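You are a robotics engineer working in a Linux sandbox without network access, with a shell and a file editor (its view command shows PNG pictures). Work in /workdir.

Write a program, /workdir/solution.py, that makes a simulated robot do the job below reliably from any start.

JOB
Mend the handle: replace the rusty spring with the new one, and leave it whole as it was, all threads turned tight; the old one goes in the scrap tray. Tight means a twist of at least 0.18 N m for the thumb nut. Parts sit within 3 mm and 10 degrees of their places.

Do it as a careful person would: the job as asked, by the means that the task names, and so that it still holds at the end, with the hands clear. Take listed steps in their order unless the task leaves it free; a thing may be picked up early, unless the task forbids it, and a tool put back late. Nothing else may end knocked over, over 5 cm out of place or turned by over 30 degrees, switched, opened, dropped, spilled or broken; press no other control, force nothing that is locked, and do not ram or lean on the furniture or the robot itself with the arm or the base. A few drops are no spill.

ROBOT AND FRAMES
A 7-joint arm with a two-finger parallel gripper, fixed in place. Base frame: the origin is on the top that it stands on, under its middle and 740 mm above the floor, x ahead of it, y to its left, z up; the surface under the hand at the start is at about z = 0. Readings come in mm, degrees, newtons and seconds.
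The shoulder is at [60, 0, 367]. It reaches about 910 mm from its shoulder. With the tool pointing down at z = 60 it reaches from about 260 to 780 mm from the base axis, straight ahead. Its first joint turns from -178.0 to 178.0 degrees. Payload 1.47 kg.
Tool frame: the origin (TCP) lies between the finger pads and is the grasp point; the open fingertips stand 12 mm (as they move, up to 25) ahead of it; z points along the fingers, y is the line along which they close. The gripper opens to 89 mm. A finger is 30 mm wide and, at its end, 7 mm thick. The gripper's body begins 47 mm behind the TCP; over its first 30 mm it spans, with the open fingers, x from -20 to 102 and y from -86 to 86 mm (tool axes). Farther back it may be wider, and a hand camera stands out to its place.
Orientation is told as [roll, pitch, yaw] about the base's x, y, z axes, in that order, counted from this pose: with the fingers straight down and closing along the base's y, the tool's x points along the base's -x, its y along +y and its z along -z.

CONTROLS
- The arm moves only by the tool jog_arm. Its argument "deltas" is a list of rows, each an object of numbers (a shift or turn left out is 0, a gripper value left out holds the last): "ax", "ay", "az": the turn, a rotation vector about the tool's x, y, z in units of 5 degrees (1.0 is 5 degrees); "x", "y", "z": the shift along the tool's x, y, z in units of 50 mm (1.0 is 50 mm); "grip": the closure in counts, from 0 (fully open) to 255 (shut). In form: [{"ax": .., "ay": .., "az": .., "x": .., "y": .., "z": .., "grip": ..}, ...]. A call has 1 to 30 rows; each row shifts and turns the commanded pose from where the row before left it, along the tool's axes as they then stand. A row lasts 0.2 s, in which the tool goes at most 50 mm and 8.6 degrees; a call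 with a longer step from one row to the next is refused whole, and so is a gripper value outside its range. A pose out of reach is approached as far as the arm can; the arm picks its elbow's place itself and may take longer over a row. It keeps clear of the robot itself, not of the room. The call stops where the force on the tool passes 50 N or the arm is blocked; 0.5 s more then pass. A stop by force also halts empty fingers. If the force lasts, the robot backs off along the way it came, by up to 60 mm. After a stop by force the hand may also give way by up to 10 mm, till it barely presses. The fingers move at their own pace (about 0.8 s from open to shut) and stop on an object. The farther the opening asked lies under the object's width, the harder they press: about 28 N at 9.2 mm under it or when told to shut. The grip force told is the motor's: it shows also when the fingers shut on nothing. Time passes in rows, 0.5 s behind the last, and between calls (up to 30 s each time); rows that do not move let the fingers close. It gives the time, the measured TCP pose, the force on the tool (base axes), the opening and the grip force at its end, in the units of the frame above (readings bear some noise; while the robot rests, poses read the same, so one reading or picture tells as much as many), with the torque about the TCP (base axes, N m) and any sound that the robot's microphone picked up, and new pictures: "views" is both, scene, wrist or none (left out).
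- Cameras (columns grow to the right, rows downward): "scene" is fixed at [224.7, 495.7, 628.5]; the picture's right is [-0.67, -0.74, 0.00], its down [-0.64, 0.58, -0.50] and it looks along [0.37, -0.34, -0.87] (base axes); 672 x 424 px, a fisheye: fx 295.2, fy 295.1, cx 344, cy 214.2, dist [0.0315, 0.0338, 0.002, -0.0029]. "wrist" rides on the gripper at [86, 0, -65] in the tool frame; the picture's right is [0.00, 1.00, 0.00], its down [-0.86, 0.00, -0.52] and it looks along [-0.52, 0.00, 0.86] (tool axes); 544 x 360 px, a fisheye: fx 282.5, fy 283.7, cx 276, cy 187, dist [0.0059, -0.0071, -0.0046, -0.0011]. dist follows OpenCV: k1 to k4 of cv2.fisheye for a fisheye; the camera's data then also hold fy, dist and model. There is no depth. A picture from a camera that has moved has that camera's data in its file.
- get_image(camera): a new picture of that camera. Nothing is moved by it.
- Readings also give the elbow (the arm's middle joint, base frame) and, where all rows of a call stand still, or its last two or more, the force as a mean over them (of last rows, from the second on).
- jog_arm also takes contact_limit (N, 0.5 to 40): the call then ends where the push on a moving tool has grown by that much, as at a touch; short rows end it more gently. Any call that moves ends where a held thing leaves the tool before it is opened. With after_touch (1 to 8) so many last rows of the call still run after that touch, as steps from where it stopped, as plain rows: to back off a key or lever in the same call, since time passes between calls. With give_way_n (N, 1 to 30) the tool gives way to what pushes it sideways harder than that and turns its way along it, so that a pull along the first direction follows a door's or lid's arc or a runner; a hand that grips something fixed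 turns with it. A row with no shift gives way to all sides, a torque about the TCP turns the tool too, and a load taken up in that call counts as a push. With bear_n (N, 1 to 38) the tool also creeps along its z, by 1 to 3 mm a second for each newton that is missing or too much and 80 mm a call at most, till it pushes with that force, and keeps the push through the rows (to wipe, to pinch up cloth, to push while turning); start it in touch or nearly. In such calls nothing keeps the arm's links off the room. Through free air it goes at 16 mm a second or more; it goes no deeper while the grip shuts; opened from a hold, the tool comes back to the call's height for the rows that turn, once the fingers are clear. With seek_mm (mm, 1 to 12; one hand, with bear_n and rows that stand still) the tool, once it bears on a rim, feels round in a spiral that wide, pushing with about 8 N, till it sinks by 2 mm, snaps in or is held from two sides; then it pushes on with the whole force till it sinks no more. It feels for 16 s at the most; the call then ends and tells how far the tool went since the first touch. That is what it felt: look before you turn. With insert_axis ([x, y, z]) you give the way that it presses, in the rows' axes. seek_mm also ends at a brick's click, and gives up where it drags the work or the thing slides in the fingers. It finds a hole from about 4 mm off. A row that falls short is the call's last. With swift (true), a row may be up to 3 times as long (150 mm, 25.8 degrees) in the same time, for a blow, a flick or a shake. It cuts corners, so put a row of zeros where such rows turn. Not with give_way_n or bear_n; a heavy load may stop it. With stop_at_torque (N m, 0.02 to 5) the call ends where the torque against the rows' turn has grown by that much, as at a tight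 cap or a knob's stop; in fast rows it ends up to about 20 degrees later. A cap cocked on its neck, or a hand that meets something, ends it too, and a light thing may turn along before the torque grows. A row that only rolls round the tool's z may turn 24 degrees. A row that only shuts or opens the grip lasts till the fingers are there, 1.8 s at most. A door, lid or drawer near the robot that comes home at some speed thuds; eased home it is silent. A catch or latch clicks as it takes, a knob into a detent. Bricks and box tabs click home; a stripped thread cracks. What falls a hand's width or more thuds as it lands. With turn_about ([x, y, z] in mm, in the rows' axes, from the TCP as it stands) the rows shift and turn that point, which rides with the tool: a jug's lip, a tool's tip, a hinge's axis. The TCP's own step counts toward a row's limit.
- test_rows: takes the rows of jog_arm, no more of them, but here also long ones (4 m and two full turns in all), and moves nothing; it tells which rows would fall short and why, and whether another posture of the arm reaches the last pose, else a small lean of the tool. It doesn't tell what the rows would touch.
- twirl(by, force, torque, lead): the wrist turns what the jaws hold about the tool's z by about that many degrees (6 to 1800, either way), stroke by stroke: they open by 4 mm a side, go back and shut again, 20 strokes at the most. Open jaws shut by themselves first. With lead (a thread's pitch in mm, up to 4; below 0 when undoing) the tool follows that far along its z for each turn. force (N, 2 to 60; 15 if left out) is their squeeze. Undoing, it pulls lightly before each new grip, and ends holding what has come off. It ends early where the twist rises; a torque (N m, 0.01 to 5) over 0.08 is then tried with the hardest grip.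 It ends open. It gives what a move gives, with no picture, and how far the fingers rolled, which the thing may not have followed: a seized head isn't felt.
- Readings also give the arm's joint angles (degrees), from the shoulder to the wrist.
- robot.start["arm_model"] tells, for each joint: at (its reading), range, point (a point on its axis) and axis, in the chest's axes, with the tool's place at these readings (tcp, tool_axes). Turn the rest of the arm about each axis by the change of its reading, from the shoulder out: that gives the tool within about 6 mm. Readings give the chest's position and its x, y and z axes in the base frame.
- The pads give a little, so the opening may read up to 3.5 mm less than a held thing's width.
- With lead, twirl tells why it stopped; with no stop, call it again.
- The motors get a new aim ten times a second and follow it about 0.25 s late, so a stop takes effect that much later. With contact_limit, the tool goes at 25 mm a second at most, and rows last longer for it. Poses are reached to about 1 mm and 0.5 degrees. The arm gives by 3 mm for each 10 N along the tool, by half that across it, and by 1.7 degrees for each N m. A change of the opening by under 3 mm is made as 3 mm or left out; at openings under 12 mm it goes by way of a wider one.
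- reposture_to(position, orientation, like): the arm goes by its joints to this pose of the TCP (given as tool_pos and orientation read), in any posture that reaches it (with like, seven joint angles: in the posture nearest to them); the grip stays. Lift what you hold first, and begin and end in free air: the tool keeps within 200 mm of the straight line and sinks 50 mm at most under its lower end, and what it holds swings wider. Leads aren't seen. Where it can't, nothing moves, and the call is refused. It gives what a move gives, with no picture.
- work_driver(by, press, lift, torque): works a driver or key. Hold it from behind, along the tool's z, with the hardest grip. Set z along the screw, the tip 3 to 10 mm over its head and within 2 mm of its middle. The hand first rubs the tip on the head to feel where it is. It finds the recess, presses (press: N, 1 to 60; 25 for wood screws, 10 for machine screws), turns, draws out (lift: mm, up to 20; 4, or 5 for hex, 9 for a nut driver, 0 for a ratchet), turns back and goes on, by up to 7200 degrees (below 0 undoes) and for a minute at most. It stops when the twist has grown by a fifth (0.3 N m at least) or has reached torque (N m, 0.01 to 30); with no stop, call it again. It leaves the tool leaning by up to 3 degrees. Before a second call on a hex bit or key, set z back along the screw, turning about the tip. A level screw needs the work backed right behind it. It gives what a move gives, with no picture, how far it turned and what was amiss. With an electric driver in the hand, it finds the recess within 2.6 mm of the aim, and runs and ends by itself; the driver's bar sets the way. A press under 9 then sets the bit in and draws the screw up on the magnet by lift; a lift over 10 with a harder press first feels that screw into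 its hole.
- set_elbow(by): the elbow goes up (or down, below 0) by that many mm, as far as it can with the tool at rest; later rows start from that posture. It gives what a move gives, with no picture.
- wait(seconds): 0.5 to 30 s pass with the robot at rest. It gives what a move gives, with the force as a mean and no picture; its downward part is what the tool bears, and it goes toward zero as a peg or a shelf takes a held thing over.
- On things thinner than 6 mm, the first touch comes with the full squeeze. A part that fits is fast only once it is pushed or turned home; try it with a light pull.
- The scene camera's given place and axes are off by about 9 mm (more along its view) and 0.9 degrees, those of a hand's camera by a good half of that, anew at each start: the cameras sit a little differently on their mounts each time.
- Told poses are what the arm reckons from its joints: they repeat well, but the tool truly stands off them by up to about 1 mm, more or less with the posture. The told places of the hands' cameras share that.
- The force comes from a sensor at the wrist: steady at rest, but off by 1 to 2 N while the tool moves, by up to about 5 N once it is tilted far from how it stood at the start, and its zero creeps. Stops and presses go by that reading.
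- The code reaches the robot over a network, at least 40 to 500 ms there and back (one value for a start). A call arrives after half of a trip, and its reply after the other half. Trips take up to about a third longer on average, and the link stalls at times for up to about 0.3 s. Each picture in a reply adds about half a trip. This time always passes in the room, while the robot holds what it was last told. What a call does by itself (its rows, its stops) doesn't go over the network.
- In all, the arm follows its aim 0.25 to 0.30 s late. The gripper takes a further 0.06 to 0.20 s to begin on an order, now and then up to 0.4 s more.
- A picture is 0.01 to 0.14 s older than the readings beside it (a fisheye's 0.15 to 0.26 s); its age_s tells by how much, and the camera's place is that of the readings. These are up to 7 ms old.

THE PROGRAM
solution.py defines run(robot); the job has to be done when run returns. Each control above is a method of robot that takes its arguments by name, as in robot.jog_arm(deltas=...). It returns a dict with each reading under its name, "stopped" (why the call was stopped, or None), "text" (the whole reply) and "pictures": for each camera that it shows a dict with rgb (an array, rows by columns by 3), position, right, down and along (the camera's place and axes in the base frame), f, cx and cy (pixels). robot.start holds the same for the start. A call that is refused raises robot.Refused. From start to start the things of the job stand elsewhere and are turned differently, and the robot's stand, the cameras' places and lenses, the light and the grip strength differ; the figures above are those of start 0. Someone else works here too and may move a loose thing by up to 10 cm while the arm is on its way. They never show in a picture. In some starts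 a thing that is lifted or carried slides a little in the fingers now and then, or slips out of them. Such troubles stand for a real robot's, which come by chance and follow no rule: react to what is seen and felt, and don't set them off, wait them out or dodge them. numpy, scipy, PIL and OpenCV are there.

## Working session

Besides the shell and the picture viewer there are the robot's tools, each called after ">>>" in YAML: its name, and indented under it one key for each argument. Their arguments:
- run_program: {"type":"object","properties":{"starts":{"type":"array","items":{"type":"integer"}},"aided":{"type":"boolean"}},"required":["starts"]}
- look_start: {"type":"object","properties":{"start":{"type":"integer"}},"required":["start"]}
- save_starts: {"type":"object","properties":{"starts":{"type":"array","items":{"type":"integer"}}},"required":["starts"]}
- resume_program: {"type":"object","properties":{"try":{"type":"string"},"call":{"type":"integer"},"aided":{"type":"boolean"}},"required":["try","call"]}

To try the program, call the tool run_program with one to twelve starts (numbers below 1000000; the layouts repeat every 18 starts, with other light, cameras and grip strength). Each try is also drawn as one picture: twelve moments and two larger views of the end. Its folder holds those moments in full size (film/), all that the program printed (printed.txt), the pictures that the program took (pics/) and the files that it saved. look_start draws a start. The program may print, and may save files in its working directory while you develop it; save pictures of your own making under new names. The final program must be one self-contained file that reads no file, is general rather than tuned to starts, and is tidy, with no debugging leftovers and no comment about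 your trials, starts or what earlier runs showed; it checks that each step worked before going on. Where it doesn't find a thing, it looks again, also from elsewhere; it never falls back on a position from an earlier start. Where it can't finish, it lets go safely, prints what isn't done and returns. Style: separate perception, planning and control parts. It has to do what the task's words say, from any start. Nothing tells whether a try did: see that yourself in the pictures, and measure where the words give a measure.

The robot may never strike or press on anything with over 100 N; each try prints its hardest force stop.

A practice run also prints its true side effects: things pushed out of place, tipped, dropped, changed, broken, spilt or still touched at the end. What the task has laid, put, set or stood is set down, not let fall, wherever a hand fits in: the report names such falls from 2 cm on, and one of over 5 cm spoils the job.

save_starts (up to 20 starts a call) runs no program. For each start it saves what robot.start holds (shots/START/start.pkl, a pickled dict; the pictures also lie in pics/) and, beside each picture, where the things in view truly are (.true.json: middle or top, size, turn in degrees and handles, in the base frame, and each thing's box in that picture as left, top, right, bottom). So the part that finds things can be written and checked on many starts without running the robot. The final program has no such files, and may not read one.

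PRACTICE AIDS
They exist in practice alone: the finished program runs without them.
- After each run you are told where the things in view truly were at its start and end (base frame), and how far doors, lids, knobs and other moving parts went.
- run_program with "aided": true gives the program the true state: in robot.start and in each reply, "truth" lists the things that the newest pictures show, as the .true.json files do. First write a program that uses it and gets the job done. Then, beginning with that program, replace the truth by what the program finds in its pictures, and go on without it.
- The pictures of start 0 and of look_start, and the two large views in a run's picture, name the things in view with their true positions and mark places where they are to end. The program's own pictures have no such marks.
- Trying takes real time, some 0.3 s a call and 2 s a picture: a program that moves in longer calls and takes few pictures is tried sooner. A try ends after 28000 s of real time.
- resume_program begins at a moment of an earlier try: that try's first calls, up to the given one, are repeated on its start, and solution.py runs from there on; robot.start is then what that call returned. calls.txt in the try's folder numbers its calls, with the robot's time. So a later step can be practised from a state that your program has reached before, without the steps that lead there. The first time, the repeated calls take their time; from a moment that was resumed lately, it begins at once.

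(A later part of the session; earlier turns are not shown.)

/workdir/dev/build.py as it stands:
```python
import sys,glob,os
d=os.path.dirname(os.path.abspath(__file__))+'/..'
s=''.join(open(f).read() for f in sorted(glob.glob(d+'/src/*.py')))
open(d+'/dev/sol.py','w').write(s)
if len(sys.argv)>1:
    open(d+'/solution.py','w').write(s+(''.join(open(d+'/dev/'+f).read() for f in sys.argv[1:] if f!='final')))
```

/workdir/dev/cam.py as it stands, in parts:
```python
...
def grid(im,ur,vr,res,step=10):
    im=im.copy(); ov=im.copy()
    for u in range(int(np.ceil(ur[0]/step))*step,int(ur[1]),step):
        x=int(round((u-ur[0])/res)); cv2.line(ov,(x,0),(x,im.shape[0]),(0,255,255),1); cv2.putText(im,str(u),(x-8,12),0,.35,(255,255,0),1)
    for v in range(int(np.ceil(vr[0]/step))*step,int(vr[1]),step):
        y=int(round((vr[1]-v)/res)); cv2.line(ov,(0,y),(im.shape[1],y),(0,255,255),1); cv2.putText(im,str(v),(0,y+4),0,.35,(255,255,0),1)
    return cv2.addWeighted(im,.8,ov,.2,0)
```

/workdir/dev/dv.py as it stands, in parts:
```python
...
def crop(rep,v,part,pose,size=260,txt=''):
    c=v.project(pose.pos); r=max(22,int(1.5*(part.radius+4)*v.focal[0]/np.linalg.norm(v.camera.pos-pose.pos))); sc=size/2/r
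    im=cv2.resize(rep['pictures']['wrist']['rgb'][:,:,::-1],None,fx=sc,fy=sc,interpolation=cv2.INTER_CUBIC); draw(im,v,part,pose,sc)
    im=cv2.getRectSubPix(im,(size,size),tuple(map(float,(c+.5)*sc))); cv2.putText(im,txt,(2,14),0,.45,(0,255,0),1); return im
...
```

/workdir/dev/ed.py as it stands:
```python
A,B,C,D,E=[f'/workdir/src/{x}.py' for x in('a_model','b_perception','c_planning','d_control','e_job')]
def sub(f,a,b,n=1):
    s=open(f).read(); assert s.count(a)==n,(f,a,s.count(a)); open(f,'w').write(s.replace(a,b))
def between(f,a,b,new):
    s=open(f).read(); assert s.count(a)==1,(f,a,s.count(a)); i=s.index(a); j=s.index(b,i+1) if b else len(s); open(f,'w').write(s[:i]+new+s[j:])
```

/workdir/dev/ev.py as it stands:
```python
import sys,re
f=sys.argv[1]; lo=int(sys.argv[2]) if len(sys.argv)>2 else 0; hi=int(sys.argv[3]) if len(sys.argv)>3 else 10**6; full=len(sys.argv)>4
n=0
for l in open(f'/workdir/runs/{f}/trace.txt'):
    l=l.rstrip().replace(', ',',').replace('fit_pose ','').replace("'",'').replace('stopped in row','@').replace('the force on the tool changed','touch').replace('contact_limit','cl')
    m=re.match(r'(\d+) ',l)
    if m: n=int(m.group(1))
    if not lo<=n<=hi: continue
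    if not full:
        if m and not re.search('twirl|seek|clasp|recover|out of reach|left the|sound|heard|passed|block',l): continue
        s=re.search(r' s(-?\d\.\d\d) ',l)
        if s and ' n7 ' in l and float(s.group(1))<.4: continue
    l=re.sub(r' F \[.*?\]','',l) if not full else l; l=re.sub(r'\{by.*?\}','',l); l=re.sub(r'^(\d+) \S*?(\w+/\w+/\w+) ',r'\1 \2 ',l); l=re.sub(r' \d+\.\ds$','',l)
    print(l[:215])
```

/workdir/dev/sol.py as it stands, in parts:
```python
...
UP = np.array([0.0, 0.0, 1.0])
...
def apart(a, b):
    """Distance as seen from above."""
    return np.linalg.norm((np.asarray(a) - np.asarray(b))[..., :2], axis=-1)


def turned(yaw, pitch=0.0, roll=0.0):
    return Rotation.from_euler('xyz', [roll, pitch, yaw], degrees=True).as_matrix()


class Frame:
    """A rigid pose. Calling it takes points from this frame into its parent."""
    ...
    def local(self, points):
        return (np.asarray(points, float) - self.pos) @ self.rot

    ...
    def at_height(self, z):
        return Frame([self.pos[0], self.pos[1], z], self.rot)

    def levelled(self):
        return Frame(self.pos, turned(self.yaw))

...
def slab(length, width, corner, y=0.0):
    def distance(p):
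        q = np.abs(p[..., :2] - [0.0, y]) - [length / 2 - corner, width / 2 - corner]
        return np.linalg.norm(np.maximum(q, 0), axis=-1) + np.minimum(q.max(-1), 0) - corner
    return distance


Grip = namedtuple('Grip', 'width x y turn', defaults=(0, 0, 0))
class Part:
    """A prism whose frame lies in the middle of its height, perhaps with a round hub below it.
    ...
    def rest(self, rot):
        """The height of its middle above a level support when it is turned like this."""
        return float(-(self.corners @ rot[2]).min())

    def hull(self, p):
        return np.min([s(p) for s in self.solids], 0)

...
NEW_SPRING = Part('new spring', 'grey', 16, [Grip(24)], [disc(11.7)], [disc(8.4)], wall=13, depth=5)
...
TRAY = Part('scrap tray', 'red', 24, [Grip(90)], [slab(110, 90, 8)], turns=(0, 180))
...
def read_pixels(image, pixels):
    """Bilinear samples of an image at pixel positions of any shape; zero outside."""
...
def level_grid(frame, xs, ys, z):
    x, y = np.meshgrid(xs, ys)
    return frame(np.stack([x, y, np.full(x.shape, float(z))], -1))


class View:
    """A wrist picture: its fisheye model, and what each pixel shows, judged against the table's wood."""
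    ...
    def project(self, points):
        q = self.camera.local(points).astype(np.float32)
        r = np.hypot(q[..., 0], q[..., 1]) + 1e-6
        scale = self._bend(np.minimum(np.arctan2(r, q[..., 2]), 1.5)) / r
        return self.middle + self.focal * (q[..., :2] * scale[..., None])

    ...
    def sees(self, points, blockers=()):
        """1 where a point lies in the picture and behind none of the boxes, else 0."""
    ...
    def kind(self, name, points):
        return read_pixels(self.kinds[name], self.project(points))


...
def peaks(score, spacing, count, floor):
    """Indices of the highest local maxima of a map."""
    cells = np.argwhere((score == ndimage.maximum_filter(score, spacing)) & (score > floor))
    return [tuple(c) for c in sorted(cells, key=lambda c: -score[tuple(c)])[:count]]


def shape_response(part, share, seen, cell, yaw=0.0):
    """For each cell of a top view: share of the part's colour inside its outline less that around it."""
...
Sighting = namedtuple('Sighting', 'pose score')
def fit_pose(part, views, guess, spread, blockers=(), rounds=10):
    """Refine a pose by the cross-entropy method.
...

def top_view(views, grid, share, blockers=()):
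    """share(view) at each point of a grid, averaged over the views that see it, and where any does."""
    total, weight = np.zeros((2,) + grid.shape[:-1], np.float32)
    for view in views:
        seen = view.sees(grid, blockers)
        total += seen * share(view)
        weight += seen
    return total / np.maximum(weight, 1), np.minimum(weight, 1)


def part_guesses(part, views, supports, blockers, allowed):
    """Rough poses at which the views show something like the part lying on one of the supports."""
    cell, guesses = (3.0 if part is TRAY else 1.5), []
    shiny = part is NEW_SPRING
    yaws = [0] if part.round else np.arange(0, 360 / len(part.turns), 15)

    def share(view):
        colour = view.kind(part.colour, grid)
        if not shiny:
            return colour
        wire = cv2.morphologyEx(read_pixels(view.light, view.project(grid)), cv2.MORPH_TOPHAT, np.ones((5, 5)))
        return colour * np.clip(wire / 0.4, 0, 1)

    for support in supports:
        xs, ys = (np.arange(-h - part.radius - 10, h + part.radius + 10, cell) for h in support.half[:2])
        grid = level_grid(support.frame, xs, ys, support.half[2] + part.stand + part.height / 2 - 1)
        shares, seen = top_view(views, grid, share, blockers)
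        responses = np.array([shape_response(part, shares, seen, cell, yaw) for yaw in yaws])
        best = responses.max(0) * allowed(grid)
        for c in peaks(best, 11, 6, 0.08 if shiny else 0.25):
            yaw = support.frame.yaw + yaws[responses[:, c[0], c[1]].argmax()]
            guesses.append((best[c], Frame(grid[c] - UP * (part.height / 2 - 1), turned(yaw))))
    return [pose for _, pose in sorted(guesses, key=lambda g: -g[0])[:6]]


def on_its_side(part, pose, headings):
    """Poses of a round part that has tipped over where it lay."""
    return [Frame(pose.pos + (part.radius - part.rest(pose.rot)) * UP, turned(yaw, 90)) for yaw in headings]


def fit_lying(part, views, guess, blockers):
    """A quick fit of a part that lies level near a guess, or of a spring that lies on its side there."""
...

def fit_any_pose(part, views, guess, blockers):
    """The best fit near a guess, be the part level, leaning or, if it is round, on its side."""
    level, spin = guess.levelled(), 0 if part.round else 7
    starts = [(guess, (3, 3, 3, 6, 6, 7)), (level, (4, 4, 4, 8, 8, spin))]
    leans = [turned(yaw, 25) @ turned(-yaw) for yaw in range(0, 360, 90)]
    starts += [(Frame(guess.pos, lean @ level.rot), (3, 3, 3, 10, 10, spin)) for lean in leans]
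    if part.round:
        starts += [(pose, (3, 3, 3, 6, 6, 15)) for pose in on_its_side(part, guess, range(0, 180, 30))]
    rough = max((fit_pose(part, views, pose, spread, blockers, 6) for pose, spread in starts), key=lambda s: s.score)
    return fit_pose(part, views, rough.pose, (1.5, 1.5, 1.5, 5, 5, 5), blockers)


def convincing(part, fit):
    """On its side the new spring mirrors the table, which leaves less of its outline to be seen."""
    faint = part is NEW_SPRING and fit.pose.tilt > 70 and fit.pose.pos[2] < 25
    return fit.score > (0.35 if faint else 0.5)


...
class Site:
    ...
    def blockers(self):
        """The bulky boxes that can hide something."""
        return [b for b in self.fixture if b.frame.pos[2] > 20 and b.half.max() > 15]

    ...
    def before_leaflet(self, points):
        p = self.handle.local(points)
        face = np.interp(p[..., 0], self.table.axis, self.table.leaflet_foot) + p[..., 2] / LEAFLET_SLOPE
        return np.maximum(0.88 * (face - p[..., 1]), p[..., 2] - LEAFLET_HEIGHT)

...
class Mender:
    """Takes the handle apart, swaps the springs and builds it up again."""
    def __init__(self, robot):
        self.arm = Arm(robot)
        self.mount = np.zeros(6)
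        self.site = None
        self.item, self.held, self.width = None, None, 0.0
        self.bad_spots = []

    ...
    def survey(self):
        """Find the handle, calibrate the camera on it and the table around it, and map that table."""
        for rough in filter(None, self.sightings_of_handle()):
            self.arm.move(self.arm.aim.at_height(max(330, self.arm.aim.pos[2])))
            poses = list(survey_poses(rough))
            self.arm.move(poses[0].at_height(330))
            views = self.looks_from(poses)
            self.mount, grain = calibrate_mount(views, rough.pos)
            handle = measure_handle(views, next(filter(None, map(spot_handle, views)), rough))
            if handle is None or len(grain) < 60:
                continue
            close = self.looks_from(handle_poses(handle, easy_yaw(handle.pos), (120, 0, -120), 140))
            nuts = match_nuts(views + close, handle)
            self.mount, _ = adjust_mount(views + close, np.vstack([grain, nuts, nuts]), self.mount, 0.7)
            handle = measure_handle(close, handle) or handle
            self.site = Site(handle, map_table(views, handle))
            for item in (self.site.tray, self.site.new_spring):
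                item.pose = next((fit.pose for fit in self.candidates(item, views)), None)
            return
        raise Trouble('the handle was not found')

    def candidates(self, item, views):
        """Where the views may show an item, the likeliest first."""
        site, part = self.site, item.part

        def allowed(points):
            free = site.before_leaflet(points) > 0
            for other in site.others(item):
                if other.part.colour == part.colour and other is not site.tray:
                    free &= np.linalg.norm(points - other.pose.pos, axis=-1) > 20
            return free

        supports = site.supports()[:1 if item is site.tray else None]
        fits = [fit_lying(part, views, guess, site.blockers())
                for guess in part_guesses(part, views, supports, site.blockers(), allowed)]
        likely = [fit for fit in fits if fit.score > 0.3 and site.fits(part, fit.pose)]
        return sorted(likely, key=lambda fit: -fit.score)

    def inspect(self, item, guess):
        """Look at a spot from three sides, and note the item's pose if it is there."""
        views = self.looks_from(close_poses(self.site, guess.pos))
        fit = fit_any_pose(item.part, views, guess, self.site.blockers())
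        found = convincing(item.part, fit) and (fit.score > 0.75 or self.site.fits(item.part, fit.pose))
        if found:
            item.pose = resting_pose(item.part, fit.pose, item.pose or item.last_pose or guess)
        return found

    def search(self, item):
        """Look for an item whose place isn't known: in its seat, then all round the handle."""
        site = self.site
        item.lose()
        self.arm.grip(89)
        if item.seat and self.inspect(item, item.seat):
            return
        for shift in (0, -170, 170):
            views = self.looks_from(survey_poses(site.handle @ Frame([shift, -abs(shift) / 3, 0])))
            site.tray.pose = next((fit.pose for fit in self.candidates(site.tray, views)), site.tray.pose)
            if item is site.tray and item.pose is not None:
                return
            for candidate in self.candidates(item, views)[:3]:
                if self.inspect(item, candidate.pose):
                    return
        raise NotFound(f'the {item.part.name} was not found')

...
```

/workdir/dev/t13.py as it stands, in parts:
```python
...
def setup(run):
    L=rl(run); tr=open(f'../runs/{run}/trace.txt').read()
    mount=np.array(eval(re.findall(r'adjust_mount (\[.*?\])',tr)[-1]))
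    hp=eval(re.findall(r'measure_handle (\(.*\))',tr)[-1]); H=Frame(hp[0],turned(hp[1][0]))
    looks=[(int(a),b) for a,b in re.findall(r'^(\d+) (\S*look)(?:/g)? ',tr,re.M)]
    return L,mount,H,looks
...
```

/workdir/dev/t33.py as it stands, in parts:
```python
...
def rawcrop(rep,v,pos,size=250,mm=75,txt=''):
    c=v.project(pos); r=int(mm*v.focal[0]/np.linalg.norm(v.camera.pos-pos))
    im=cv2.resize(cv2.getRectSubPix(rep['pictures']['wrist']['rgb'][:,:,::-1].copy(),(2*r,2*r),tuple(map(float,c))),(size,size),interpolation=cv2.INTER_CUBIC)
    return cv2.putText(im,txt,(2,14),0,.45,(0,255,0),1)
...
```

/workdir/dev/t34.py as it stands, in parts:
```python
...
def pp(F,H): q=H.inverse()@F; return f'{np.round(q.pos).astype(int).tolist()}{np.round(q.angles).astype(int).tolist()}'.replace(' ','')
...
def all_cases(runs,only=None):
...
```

```bash
cd /workdir/dev && python3 ev.py 028_start2 865 1000 | grep -v "n7 \|^[0-9]" | cut -c1-150 | head -20; echo; python3 ev.py 028_start5 1244 1380 | grep -v "n7 \|^[0-9]" | cut -c1-150 | head -20; echo; python3 ev.py 028_start3 950 1180 | grep -v "n7 " | cut -c1-170 | head -40;  echo; python3 ev.py 028_start6 1500 1640 | grep -v "n7 " | cut -c1-170 | head -24
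```

```text
   # DROP tongue 0
   # latch tongue n3 ([286.3,390.9,84.8],[-90.0,-0.2,33.3]) d[0.3,-0.1,-0.3] s0.16
   # latch tongue n3 ([225.5,301.2,7.0],[155.4,14.8,-4.0]) d[-0.1,0.1,0.5] s0.90
   # latch tongue n3 ([286.0,390.8,84.3],[-88.6,-1.4,32.5]) d[-0.0,-0.1,-0.4] s0.15
   # latch tongue n3 ([225.4,301.2,6.7],[154.9,18.1,-4.1]) d[-0.1,0.0,0.2] s0.90
   # FOUND tongue [89,-57,8]t19
   # plan_grasp (([215.2,293.4,25.7],[154.9,18.1,-4.1]),72)
   # latch tongue n1 ([225.5,301.0,7.6],[155.2,18.1,-4.1]) d[0.1,-0.2,0.0] s1.01
   # SAID latch tongue: the fingers missed the latch tongue
   # latch tongue n3 ([286.2,391.0,84.5],[-91.7,-1.1,33.0]) d[0.5,0.5,-0.3] s0.15
   # latch tongue n3 ([226.4,301.8,7.4],[155.3,19.5,-3.9]) d[-0.0,0.1,0.3] s0.91
   # plan_grasp (([215.9,294.2,25.9],[155.3,19.5,-3.9]),72)
   # latch tongue n1 ([226.7,301.3,8.0],[155.7,19.5,-3.9]) d[0.3,-0.6,0.0] s1.01
   # SAID latch tongue: the part slipped out of the fingers
   # plan_grasp (([216.3,293.6,25.9],[155.7,19.5,-3.9]),72)
   # latch tongue n1 ([228.2,304.2,8.0],[156.4,19.5,-3.9]) d[1.5,2.9,0.0] s1.01
   # SAID latch tongue: the part slipped out of the fingers
   # plan_grasp (([217.8,296.3,25.9],[156.4,19.5,-3.9]),72)
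   # latch tongue n1 ([227.4,300.7,8.0],[158.3,19.5,-3.9]) d[-0.8,-3.5,0.0] s1.01
   # SAID latch tongue: the fingers missed the latch tongue

   # DROP tongue 3
   # latch tongue n3 ([300.2,-33.0,84.8],[-144.5,-14.5,25.6]) d[0.0,-0.5,-0.3] s0.14
   # latch tongue n3 ([357.4,-71.4,6.1],[10.9,4.9,6.8]) d[0.1,0.1,-0.1] s0.86
   # latch tongue n3 ([300.1,-33.0,84.9],[-142.9,-13.4,25.4]) d[0.1,-0.3,-0.2] s0.14
   # latch tongue n3 ([357.5,-71.4,6.0],[10.7,5.5,7.9]) d[0.1,-0.0,0.0] s0.86
   # FOUND tongue [-13,70,5]t10
   # plan_grasp (([360.2,-74.1,27.2],[80.0,-5.5,7.9]),52)
   # latch tongue n1 ([357.0,-71.0,4.9],[10.5,5.5,7.9]) d[-0.5,0.4,0.0] s0.93
   # SAID latch tongue: the fingers missed the latch tongue
   # latch tongue n3 ([299.3,-31.9,88.2],[-126.9,26.3,26.9]) d[0.1,-0.1,0.1] s0.14
   # latch tongue n3 ([361.0,294.4,-0.8],[-170.5,2.3,49.2]) d[-0.1,-0.4,-0.5] s0.24
   # SAID latch tongue: the latch tongue was not found
   # latch tongue n3 ([300.0,-33.0,85.2],[-143.6,-15.4,26.5]) d[-0.1,-0.2,-0.0] s0.14

   # DROP tongue 1
951 recover/grip t2147 [379.0,-256.2,149.9] [0.0,-0.2,159.6] g 34.0 j [89,-12,-129,141,-18,33,-5]
   # latch tongue n3 ([476.4,-280.5,90.2],[173.2,-4.3,-39.0]) d[-3.0,-0.5,-0.6] s0.50
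   # latch tongue n3 ([476.5,-279.9,89.2],[175.6,-7.8,-36.9]) d[-3.1,-0.1,-0.8] s0.51
   # FOUND tongue [13,-3,89]t38
   # plan_grasp (([476.3,-299.8,99.0],[175.6,-7.8,-36.9]),72)
   # latch tongue n1 ([476.6,-280.3,89.2],[175.2,-7.8,-36.9]) d[0.1,-0.4,0.0] s0.57
975 pick_up/clasp/grip t2185 [475.8,-299.4,98.3] [-36.9,-7.7,175.3] g 44.0 j [101,-62,-134,84,-15,76,-26]
   # SAID latch tongue: the fingers missed the latch tongue
976 recover/move t2188 [478.3,-326.6,133.9] [-37.0,-7.7,175.4] g 44.0 j [103,-61,-134,77,-14,83,-27] {cl: 20}
977 recover/move t2189 [478.4,-326.8,150.0] [-36.9,-7.7,175.3] g 44.0 j [102,-60,-133,77,-13,85,-27] {cl: 20}
   # latch tongue n3 ([483.0,-281.6,86.8],[-167.3,29.6,13.9]) d[-0.1,1.2,-0.2] s0.30
   # latch tongue n3 ([467.1,-267.6,76.7],[-151.4,-54.0,-25.5]) d[1.4,0.8,3.6] s0.82
   # plan_grasp None
   # plan_drag None
   # SAID latch tongue: there is no room to grip the latch tongue
   # latch tongue n3 ([482.1,-284.8,90.2],[-176.1,41.7,5.8]) d[-0.5,0.3,0.2] s0.30
   # latch tongue n3 ([466.0,-268.0,73.5],[-157.4,-49.8,-19.6]) d[2.6,-0.6,3.8] s0.66
   # latch tongue n3 ([469.0,-266.9,79.1],[-157.3,-43.1,-23.6]) d[-1.6,-0.3,-2.3] s0.65
   # latch tongue n3 ([463.1,-267.3,69.8],[110.8,-20.7,37.4]) d[0.4,0.2,0.1] s0.39
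   # latch tongue n3 ([472.6,-267.2,83.4],[-80.8,-8.4,-20.9]) d[-0.5,-0.2,-0.6] s0.43
   # latch tongue n3 ([448.3,-273.9,64.6],[-64.8,-18.4,27.3]) d[0.2,-2.1,-0.4] s0.31
   # SAID latch tongue: the latch tongue was not found
   # latch tongue n3 ([481.4,-285.3,88.1],[-170.8,40.6,11.5]) d[-1.0,-0.2,0.3] s0.32
   # latch tongue n3 ([466.9,-267.5,76.4],[-151.6,-54.4,-25.3]) d[0.9,1.2,2.9] s0.82
   # plan_grasp None
   # plan_drag (([467.9,-258.2,114.1],[60.0,-6.0,0.0]),array([ 0.,60., 0.]))
   # latch tongue n3 ([465.2,-220.3,83.2],[-156.8,-0.1,2.6]) d[-0.6,-1.1,0.5] s0.19
   # latch tongue n3 ([488.3,-276.7,86.6],[-176.8,14.7,26.2]) d[0.1,0.0,0.2] s0.26
   # latch tongue n3 ([466.8,-261.1,68.8],[-176.5,-19.0,-3.9]) d[-0.2,0.1,-0.4] s0.89
   # plan_grasp (([465.8,-268.8,80.9],[-178.1,6.0,10.3]),72)
   # latch tongue n1 ([466.3,-260.9,68.8],[-176.5,-19.0,-3.9]) d[-0.5,0.2,0.0] s0.89
1162 pick_up/clasp/grip t2545 [464.9,-269.0,79.9] [10.3,5.9,-178.0] g 55.2 j [112,-32,-149,128,-61,22,13]
   # plan_set_down ([653.9,-113.3,18.8],[-135.0,25.6,0.0])
   # latch tongue n3 ([648.1,-105.1,2.4],[-126.0,-1.7,-0.5]) d[-0.0,-0.0,-0.2] s0.91
   # DONE tongue [13,-3,89]t38 3 226

   # SAID latch tongue: the fingers met something beside the latch tongue
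1501 recover/move t4024 [623.4,113.5,73.1] [0.2,-0.3,-81.9] g 52.1 j [-5,44,18,102,-21,38,-73] {cl: 20}
1502 recover/move t4028 [623.2,113.5,150.4] [0.2,-0.3,-81.9] g 52.1 j [-7,34,21,102,-17,46,-76] {cl: 20}
   # latch tongue n3 ([513.8,181.7,86.3],[-3.1,-25.7,8.4]) d[0.3,-0.1,0.3] s0.15
   # latch tongue n3 ([623.9,112.7,2.1],[7.8,1.1,1.5]) d[-0.0,-0.0,0.0] s0.91
   # latch tongue n3 ([624.1,112.6,2.5],[7.8,0.7,1.4]) d[0.1,0.0,0.1] s0.91
   # plan_grasp (([624.1,112.6,24.6],[-82.2,0.0,0.0]),52)
   # latch tongue n1 ([624.0,112.6,2.0],[8.3,0.0,0.0]) d[-0.1,-0.0,0.0] s1.01
   # SAID latch tongue: the fingers met something beside the latch tongue
1546 recover/move t4127 [623.6,112.9,72.3] [0.0,0.0,-81.6] g 52.1 j [-5,44,18,102,-20,38,-74] {cl: 20}
1547 recover/move t4131 [624.1,112.9,149.8] [0.1,0.0,-81.6] g 52.1 j [-8,35,22,102,-17,46,-76] {cl: 20}
   # latch tongue n3 ([514.4,182.5,87.2],[-4.4,-24.2,9.0]) d[0.4,0.2,0.2] s0.15
   # latch tongue n3 ([623.8,112.6,2.1],[7.7,0.9,1.3]) d[0.0,-0.0,-0.1] s0.91
   # latch tongue n3 ([624.1,112.6,2.2],[7.9,1.3,1.7]) d[0.0,-0.0,-0.0] s0.91
   # plan_grasp (([624.1,112.6,24.6],[-82.1,0.0,0.0]),52)
   # latch tongue n1 ([623.8,112.8,2.0],[7.8,0.0,0.0]) d[-0.4,0.2,0.0] s1.00
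   # SAID latch tongue: the fingers met something beside the latch tongue
1591 recover/move t4229 [622.6,112.6,72.5] [0.0,0.1,-82.1] g 52.1 j [-5,44,18,102,-20,38,-73] {cl: 20}
1592 recover/move t4233 [623.6,112.6,149.2] [0.0,0.1,-82.1] g 52.1 j [-8,35,22,102,-17,46,-76] {cl: 20}
   # latch tongue n3 ([510.2,185.9,86.5],[-3.3,-2.7,24.2]) d[-0.1,0.5,0.2] s0.15
   # latch tongue n3 ([624.1,112.6,2.6],[8.0,0.7,1.4]) d[0.0,-0.0,0.0] s0.91
   # latch tongue n3 ([623.9,112.5,2.3],[7.6,0.9,1.3]) d[0.0,-0.0,-0.0] s0.90
   # plan_grasp (([623.9,112.5,24.6],[-82.4,0.0,0.0]),52)
   # latch tongue n1 ([623.5,112.9,2.0],[8.2,0.0,0.0]) d[-0.3,0.4,0.0] s1.01
```

```bash
cd /workdir/dev && cat > t35.py <<'EOF'
from t34 import *
ims=[]
def tv(V,grid,bl):
    tot=np.zeros(grid.shape,np.float32); w=np.zeros(grid.shape[:2],np.float32)
    for v in V:
        s=v.sees(grid,bl); tot+=s[...,None]*read_pixels(v.colour,v.project(grid)); w+=s
    return tot/np.maximum(w,1)[...,None],np.minimum(w,1)
for c,L,mount,site,it,pos in all_cases([f'028_start{s}' for s in (0,1,2,3,5,6)],['FAIL']):
    if c['name']!='bridge': continue
    H=site.handle; looks=setup(c['run'])[3]
    V0=[View(L[i][2],mount) for i,n in looks if 'survey' in n][-10:-3]
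    V=[View(L[i][2],mount) for i,_ in c['looks'][3:10]]
    ax=np.arange(-270,270,1.5); grid=level_grid(H,ax,ax[::-1],3)
    (a,sa),(b,sb)=tv(V,grid,site.blockers()),tv(V0,grid,site.blockers())
    ch=np.clip(np.linalg.norm(a-b,axis=-1)/.25,0,1)*sa*sb
    ims.append(cv2.cvtColor((ch*255).astype(np.uint8),8))
L,mount,H,looks=setup('028_start6'); i=[i for i,n in looks if 1490<i<1500][-1]; j=[i for i,n in looks if 1515<i<1540][-3]
ims+= [rawcrop(L[k][2],View(L[k][2],mount),np.array([624,112,2.]),360,80,str(k)) for k in (i,j)]
cv2.imwrite('/tmp/a.png',np.vstack([np.hstack(ims[:4]),np.hstack(ims[4:])]))
EOF
python3 t35.py; python3 ev.py 028_start6 1495 1501 full | cut -c1-200
```

```text
1495 pick_up/settle/move t4014 [624.4,112.0,59.4] [-0.2,-0.2,-82.0] F [1.0,-0.4,0.0] g 52.1 j [-5,46,17,101,-21,37,-73]
1496 pick_up/settle/move t4015 [623.6,113.2,59.4] [0.1,0.2,-82.0] F [0.5,-0.7,0.1] g 52.1 j [-5,45,18,101,-21,37,-73]
1497 pinch_height/feel_down/move t4017 [624.0,113.6,31.1] [0.0,0.2,-81.9] F [0.8,-0.8,-0.1] g 52.1 j [-4,49,16,100,-22,34,-73] {cl: 6}
1498 pinch_height/feel_down/move t4019 [624.2,113.1,26.5] [0.0,0.2,-82.0] F [1.4,-1.0,0.1] g 52.1 j [-4,50,16,99,-22,34,-73] {cl: 3} @ 5: touch by as much as was asked; the commanded pose now lies on 
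1499 pinch_height/feel_down/move t4020 [623.9,112.6,26.0] [0.0,0.2,-81.5] F [1.0,-0.9,0.7] g 52.1 j [-4,50,16,100,-22,34,-73] {cl: 5} @ 4: touch by as much as was asked; the commanded pose now lies on
1500 pick_up/pinch_height/move t4021 [622.4,113.0,27.3] [0.1,-0.3,-81.9] F [0.7,-0.9,-0.6] g 52.1 j [-4,49,16,100,-22,34,-72]
   # SAID latch tongue: the fingers met something beside the latch tongue
1501 recover/move t4024 [623.4,113.5,73.1] [0.2,-0.3,-81.9] F [1.0,-0.6,0.0] g 52.1 j [-5,44,18,102,-21,38,-73] {cl: 20}
```

View /tmp/a.png

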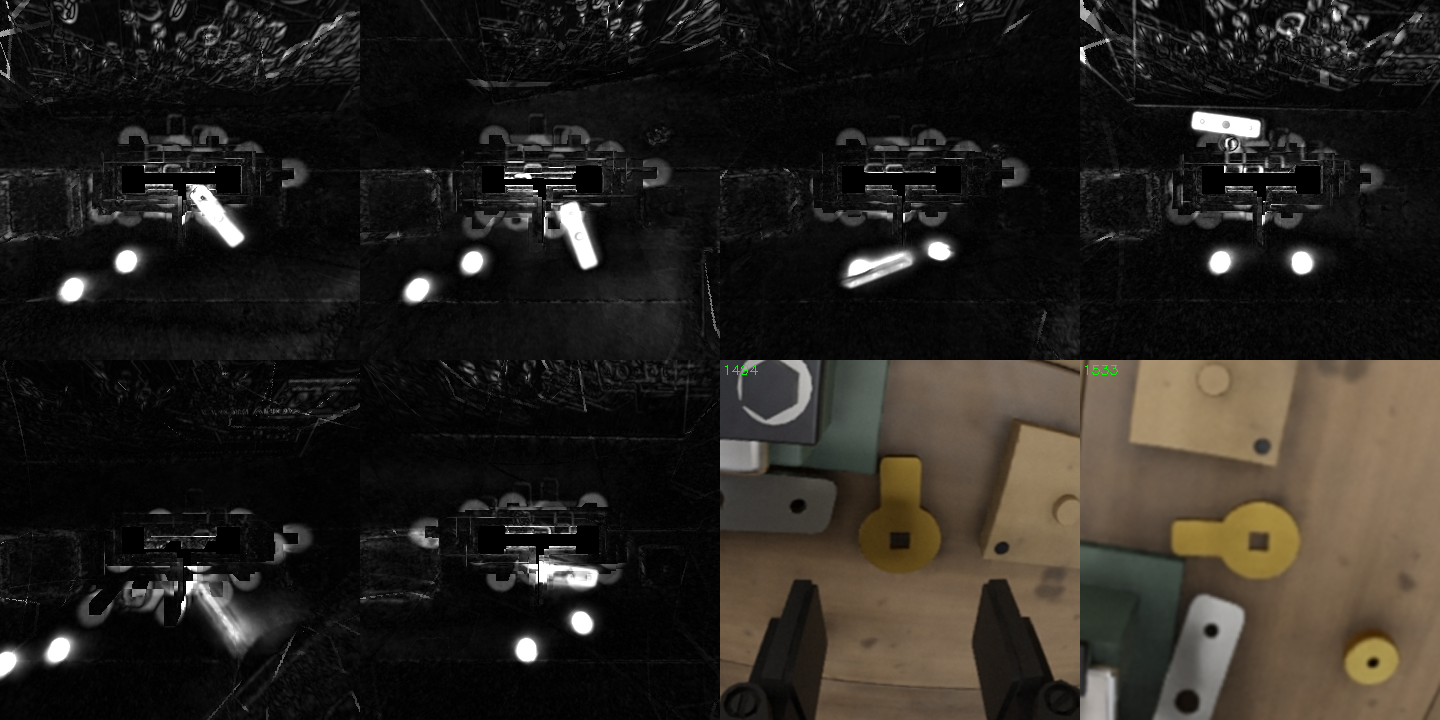

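```bash
cd /workdir/dev && cat > e7.py <<'EOF'
from ed import *
between(B,"def top_view(views, grid, share, blockers=()):","def on_its_side(",'''def top_view(views, grid, share, blockers=()):
    """share(view) at each point of a grid, averaged over the views that see it, and where any does."""
    total = weight = 0.0
    for view in views:
        seen = view.sees(grid, blockers)
        total, weight = total + seen * share(view), weight + seen
    return total / np.maximum(weight, 1), np.minimum(weight, 1)


def colour_map(part, views, grid, blockers):
    """A top view of where the part's colour shows; the new spring is told by the glint of its wire, too."""
    def share(view):
        colour = view.kind(part.colour, grid)
        if part is not NEW_SPRING:
            return colour
        wire = cv2.morphologyEx(read_pixels(view.light, view.project(grid)), cv2.MORPH_TOPHAT, np.ones((5, 5)))
        return colour * np.clip(wire / 0.4, 0, 1)

    return top_view(views, grid, share, blockers)


def change_map(views, earlier, grid, blockers):
    """A top view of where the views differ from the earlier ones."""
    def colour(view):
        return np.moveaxis(read_pixels(view.colour, view.project(grid)), -1, 0)

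    (now, seen), (then, known) = (top_view(some, grid, colour, blockers) for some in (views, earlier))
    return np.clip(np.linalg.norm(now - then, axis=0) / 0.25, 0, 1), seen * known


def part_guesses(part, supports, cue, allowed, floor):
    """Rough sightings of the part's shape in the top views that cue(grid) gives of each support."""
    cell, guesses = (3.0 if part is TRAY else 1.5), []
    yaws = [0] if part.round else np.arange(0, 360 / len(part.turns), 15)
    for support in supports:
        xs, ys = (np.arange(-h - part.radius - 10, h + part.radius + 10, cell) for h in support.half[:2])
        grid = level_grid(support.frame, xs, ys, support.half[2] + part.stand + part.height / 2 - 1)
        shares, seen = cue(grid)
        responses = np.array([shape_response(part, shares, seen, cell, yaw) for yaw in yaws])
        best = responses.max(0) * allowed(grid)
        for c in peaks(best, 11, 6, floor):
            yaw = support.frame.yaw + yaws[responses[:, c[0], c[1]].argmax()]
            guesses.append(Sighting(Frame(grid[c] - UP * (part.height / 2 - 1), turned(yaw)), best[c]))
    return best_first(guesses)[:6]


def best_first(sightings, spacing=0.0):
    """The sightings by their scores, without those that lie within `spacing` of a better one."""
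    kept = []
    for sighting in sorted(sightings, key=lambda s: -s.score):
        if all(np.linalg.norm(sighting.pose.pos - other.pose.pos) >= spacing for other in kept):
            kept.append(sighting)
    return kept


''')
between(B,"def fit_any_pose(part, views, guess, blockers):","def convincing(",'''def propped_up(part, pose):
    """Poses of a plate that has had one end or one side raised where it lay."""
    rots = [pose.rot @ turned(yaw, tilt) @ turned(-yaw) for yaw in range(0, 360, 90) for tilt in (15, 35, 55, 80)]
    return [Frame(pose.pos + (part.rest(rot) - part.stand) * UP, rot) for rot in rots]


def fit_any_pose(part, views, guess, blockers):
    """The best fit near a guess, be the part level, leaning or on its side."""
    level, spin = guess.levelled(), 0 if part.round else 7
    starts = [(guess, (3, 3, 3, 6, 6, 7)), (level, (4, 4, 4, 8, 8, spin))]
    leans = [turned(yaw, 25) @ turned(-yaw) for yaw in range(0, 360, 90)]
    starts += [(Frame(guess.pos, lean @ level.rot), (3, 3, 3, 10, 10, spin)) for lean in leans]
    if part.round:
        starts += [(pose, (3, 3, 3, 6, 6, 15)) for pose in on_its_side(part, guess, range(0, 180, 30))]
    else:
        starts += [(pose, (5, 5, 4, 8, 8, 7)) for pose in propped_up(part, level)]
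    rough = best_first(fit_pose(part, views, pose, spread, blockers, 6) for pose, spread in starts)
    return best_first(fit_pose(part, views, fit.pose, (1.5, 1.5, 1.5, 5, 5, 5), blockers) for fit in rough[:3])[0]


''')
between(E,"    def candidates(self, item, views):","    def inspect(",'''    def candidates(self, item, views):
        """Where the views may show an item, by its colour or as news since the survey; the likeliest first."""
        site, part, blockers = self.site, item.part, self.site.blockers()
        supports = site.supports()[:1 if item is site.tray else None]
        others = [other for other in site.others(item) if other is not site.tray]

        def allowed(points):
            free = site.before_leaflet(points) > 0
            for other in others:
                if other.part.colour == part.colour:
                    free &= np.linalg.norm(points - other.pose.pos, axis=-1) > 20
            return free

        def coloured(grid):
            return colour_map(part, views, grid, blockers)

        def changed(grid):
            change, seen = change_map(views, self.surveyed, grid, blockers)
            for other in others:
                if abs(other.pose.pos[2] - grid[0, 0, 2]) < 20:
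                    seen = seen * (other.part.hull(other.pose.levelled().local(grid)) > 4)
            return change, seen

        fits = [fit_lying(part, views, guess.pose, blockers)
                for guess in part_guesses(part, supports, coloured, allowed, 0.08 if part is NEW_SPRING else 0.25)]
        likely = [fit for fit in fits if fit.score > 0.3 and site.fits(part, fit.pose)]
        if self.surveyed and item is not site.tray:
            for guess in part_guesses(part, supports, changed, allowed, 0.15):
                fit = fit_lying(part, views, guess.pose, blockers)
                likely.append(Sighting(fit.pose if fit.score > 0.3 else guess.pose, fit.score + guess.score))
        return best_first(likely, 15)

''')
sub(E,"        self.site = None\n","        self.site, self.surveyed = None, []\n")
sub(E,"""                item.pose = next((fit.pose for fit in self.candidates(item, views)), None)
""","""                item.pose = next((fit.pose for fit in self.candidates(item, views)), None)
            self.surveyed = views
""")
sub(E,"self.candidates(item, views)[:3]:","self.candidates(item, views)[:4]:")
EOF
python3 e7.py && python3 build.py && cat > t36.py <<'EOF'
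from t34 import *
import sys
runs=[r for r in sys.argv[2:]]
for c,L,mount,site,it,pos in all_cases(runs,sys.argv[1].split(',')):
    H=site.handle; looks=setup(c['run'])[3]
    m=Mender.__new__(Mender); m.site=site; m.surveyed=[View(L[i][2],mount) for i,n in looks if 'survey' in n][-10:-3]
    V=[View(L[i][2],mount) for i,_ in c['looks'][3:10]]
    if 'inspect' in c['looks'][3][1] or len(V)<7: continue
    t=time.time(); cs=m.candidates(it,V); t=time.time()-t
    hit=[k for k,s in enumerate(cs) if apart(s.pose.pos,pos)<22]
    line=f"{c['run']} {c['name']} {np.round(H.local(pos))} rank {hit[:1]} {[round(float(s.score),2) for s in cs[:4]]} {t:.0f}s"
    if hit and c['res']=='FAIL':
        W=sorted([v for v in V if v.sees(pos[None],site.blockers())[0]],key=lambda v:np.linalg.norm(v.camera.pos-pos))[:4]
        t=time.time(); f=fit_any_pose(it.part,W,cs[hit[0]].pose,site.blockers()); line+=f' any {pp(f.pose,H)} {f.score:.2f} {site.fits(it.part,f.pose)} {time.time()-t:.0f}s'
    print(line,flush=True)
EOF
python3 t36.py FAIL 028_start{0,1,2,3,5,6}
```

```text
028_start0 bridge [ 53. -56.   8.] rank [0] [1.25, 1.01, 0.76, 0.65] 9s any [55,-56,8][131,-6,-4] 0.76 True 3s
028_start0 tongue [-59. -57.   7.] rank [0] [1.44, 0.82, 0.73, 0.64] 9s any [-54,-67,4][21,-2,11] 0.87 True 3s
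028_start1 bridge [ 56. -83.   6.] rank [0] [1.35, 0.67, 0.57, 0.56] 8s any [57,-83,7][111,-5,-4] 0.82 True 3s
028_start2 bridge [ -33. -135.   10.] rank [2] [0.68, 0.64, 0.63, 0.6] 9s any [-34,-133,3][20,3,47] 0.41 True 3s
028_start2 tongue [ 98. -61.   5.] rank [0] [1.53, 0.72, 0.64, 0.64] 8s any [89,-56,6][-115,16,-5] 0.91 True 3s
028_start3 bridge [-52.  82.   2.] rank [0] [1.42, 0.67, 0.59, 0.59] 8s any [-51,82,2][-8,0,3] 0.78 True 3s
028_start5 bridge [  58. -108.   13.] rank [3] [0.62, 0.56, 0.55, 0.53] 8s any [48,-97,15][124,-1,-62] 0.47 True 3s
028_start5 tongue [-17.  62.   6.] rank [0] [1.41, 0.88, 0.77, 0.75] 8s any [-13,70,6][145,3,8] 0.84 True 3s
028_start6 bridge [ 38. -50.  22.] rank [0] [0.95, 0.59, 0.54, 0.54] 8s any [39,-50,22][-11,23,2] 0.66 True 3s
```

```bash
cd /workdir/dev && cat > t37.py <<'EOF'
from t34 import *
EDGE=Part('edge','grey',0.5,[Grip(4)],[slab(96,4.4,1)],turns=(0,180))
ims=[]
for c,L,mount,site,it,pos in all_cases([f'028_start{s}' for s in (0,2,5,6)],['FAIL']):
    if c['name']!='bridge': continue
    H=site.handle; looks=setup(c['run'])[3]
    m=Mender.__new__(Mender); m.site=site; m.surveyed=[View(L[i][2],mount) for i,n in looks if 'survey' in n][-10:-3]
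    ids=[i for i,_ in c['looks'][3:10]]; V=[View(L[i][2],mount) for i in ids]
    cs=m.candidates(it,V); print(c['run'],np.round(H.local(pos)))
    for s in cs[:5]:
        g=s.pose.levelled()
        fits=best_first(fit_pose(EDGE,V,(g@Frame([0,y,0])).at_height(z),(6,4,3,0,0,5),site.blockers(),8) for y in (-8,0,8) for z in (18,25))
        f=fit_pose(EDGE,V,fits[0].pose,(3,1,1,0,0,1),site.blockers())
        print('  ',pp(s.pose,H),round(float(s.score),2),'edge',pp(f.pose,H),round(f.score,2))
        if apart(s.pose.pos,pos)<22 and c['run'][-1] in '25':
            ims.append(np.hstack([crop(L[i][2],v,EDGE,f.pose,220,str(i)) for i,v in zip(ids,V)]))
cv2.imwrite('/tmp/a.png',np.vstack(ims))
EOF
python3 t37.py
```

```text
028_start0 [ 53. -56.   8.]
   [54,-56,7][130,0,0] 1.25 edge [45,-63,7][131,0,0] 0.43
   [32,-31,8][131,0,0] 1.01 edge [24,-40,9][131,0,0] 0.43
   [79,-85,7][130,0,0] 0.76 edge [58,-78,7][131,0,0] 0.35
   [-2,0,96][0,0,0] 0.65 edge [-2,-8,18][0,0,0] 0.0
   [-170,-389,2][0,0,0] 0.38 edge [-173,-371,9][-1,0,0] 0.45
028_start2 [ -33. -135.   10.]
   [-2,0,96][0,0,0] 0.68 edge [-2,-8,18][0,0,0] 0.0
   [-272,-389,2][0,0,0] 0.64 edge [-268,-386,14][1,0,0] 0.19
   [-33,-134,2][15,0,0] 0.63 edge [-36,-127,16][21,0,0] 0.61
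   [-306,-387,2][0,0,0] 0.6 edge [-309,-364,12][0,0,0] 0.24
   [-341,-387,2][0,0,0] 0.56 edge [-342,-366,11][-1,0,0] 0.19
028_start5 [  58. -108.   13.]
   [3,-2,96][0,0,0] 0.62 edge [2,5,24][0,0,0] 0.17
   [-36,-2,96][0,0,0] 0.56 edge [-36,5,24][-1,0,0] 0.11
   [-15,10,96][30,0,0] 0.55 edge [-17,4,27][27,0,0] 0.15
   [47,-92,10][135,0,0] 0.53 edge [56,-105,25][125,0,0] 0.74
   [37,-2,96][0,0,0] 0.52 edge [34,6,26][0,0,0] 0.1
028_start6 [ 38. -50.  22.]
   [34,-52,11][-6,0,0] 0.95 edge [36,-36,15][-7,0,0] 0.38
   [0,-2,96][0,0,0] 0.59 edge [0,-10,18][0,0,0] 0.0
   [-17,-6,96][165,0,0] 0.54 edge [-21,-12,18][169,0,0] 0.08
   [-20,10,96][30,0,0] 0.54 edge [-30,9,25][24,0,0] 0.15
   [-148,-391,2][0,0,0] 0.35 edge [-148,-374,8][0,0,0] 0.49
```

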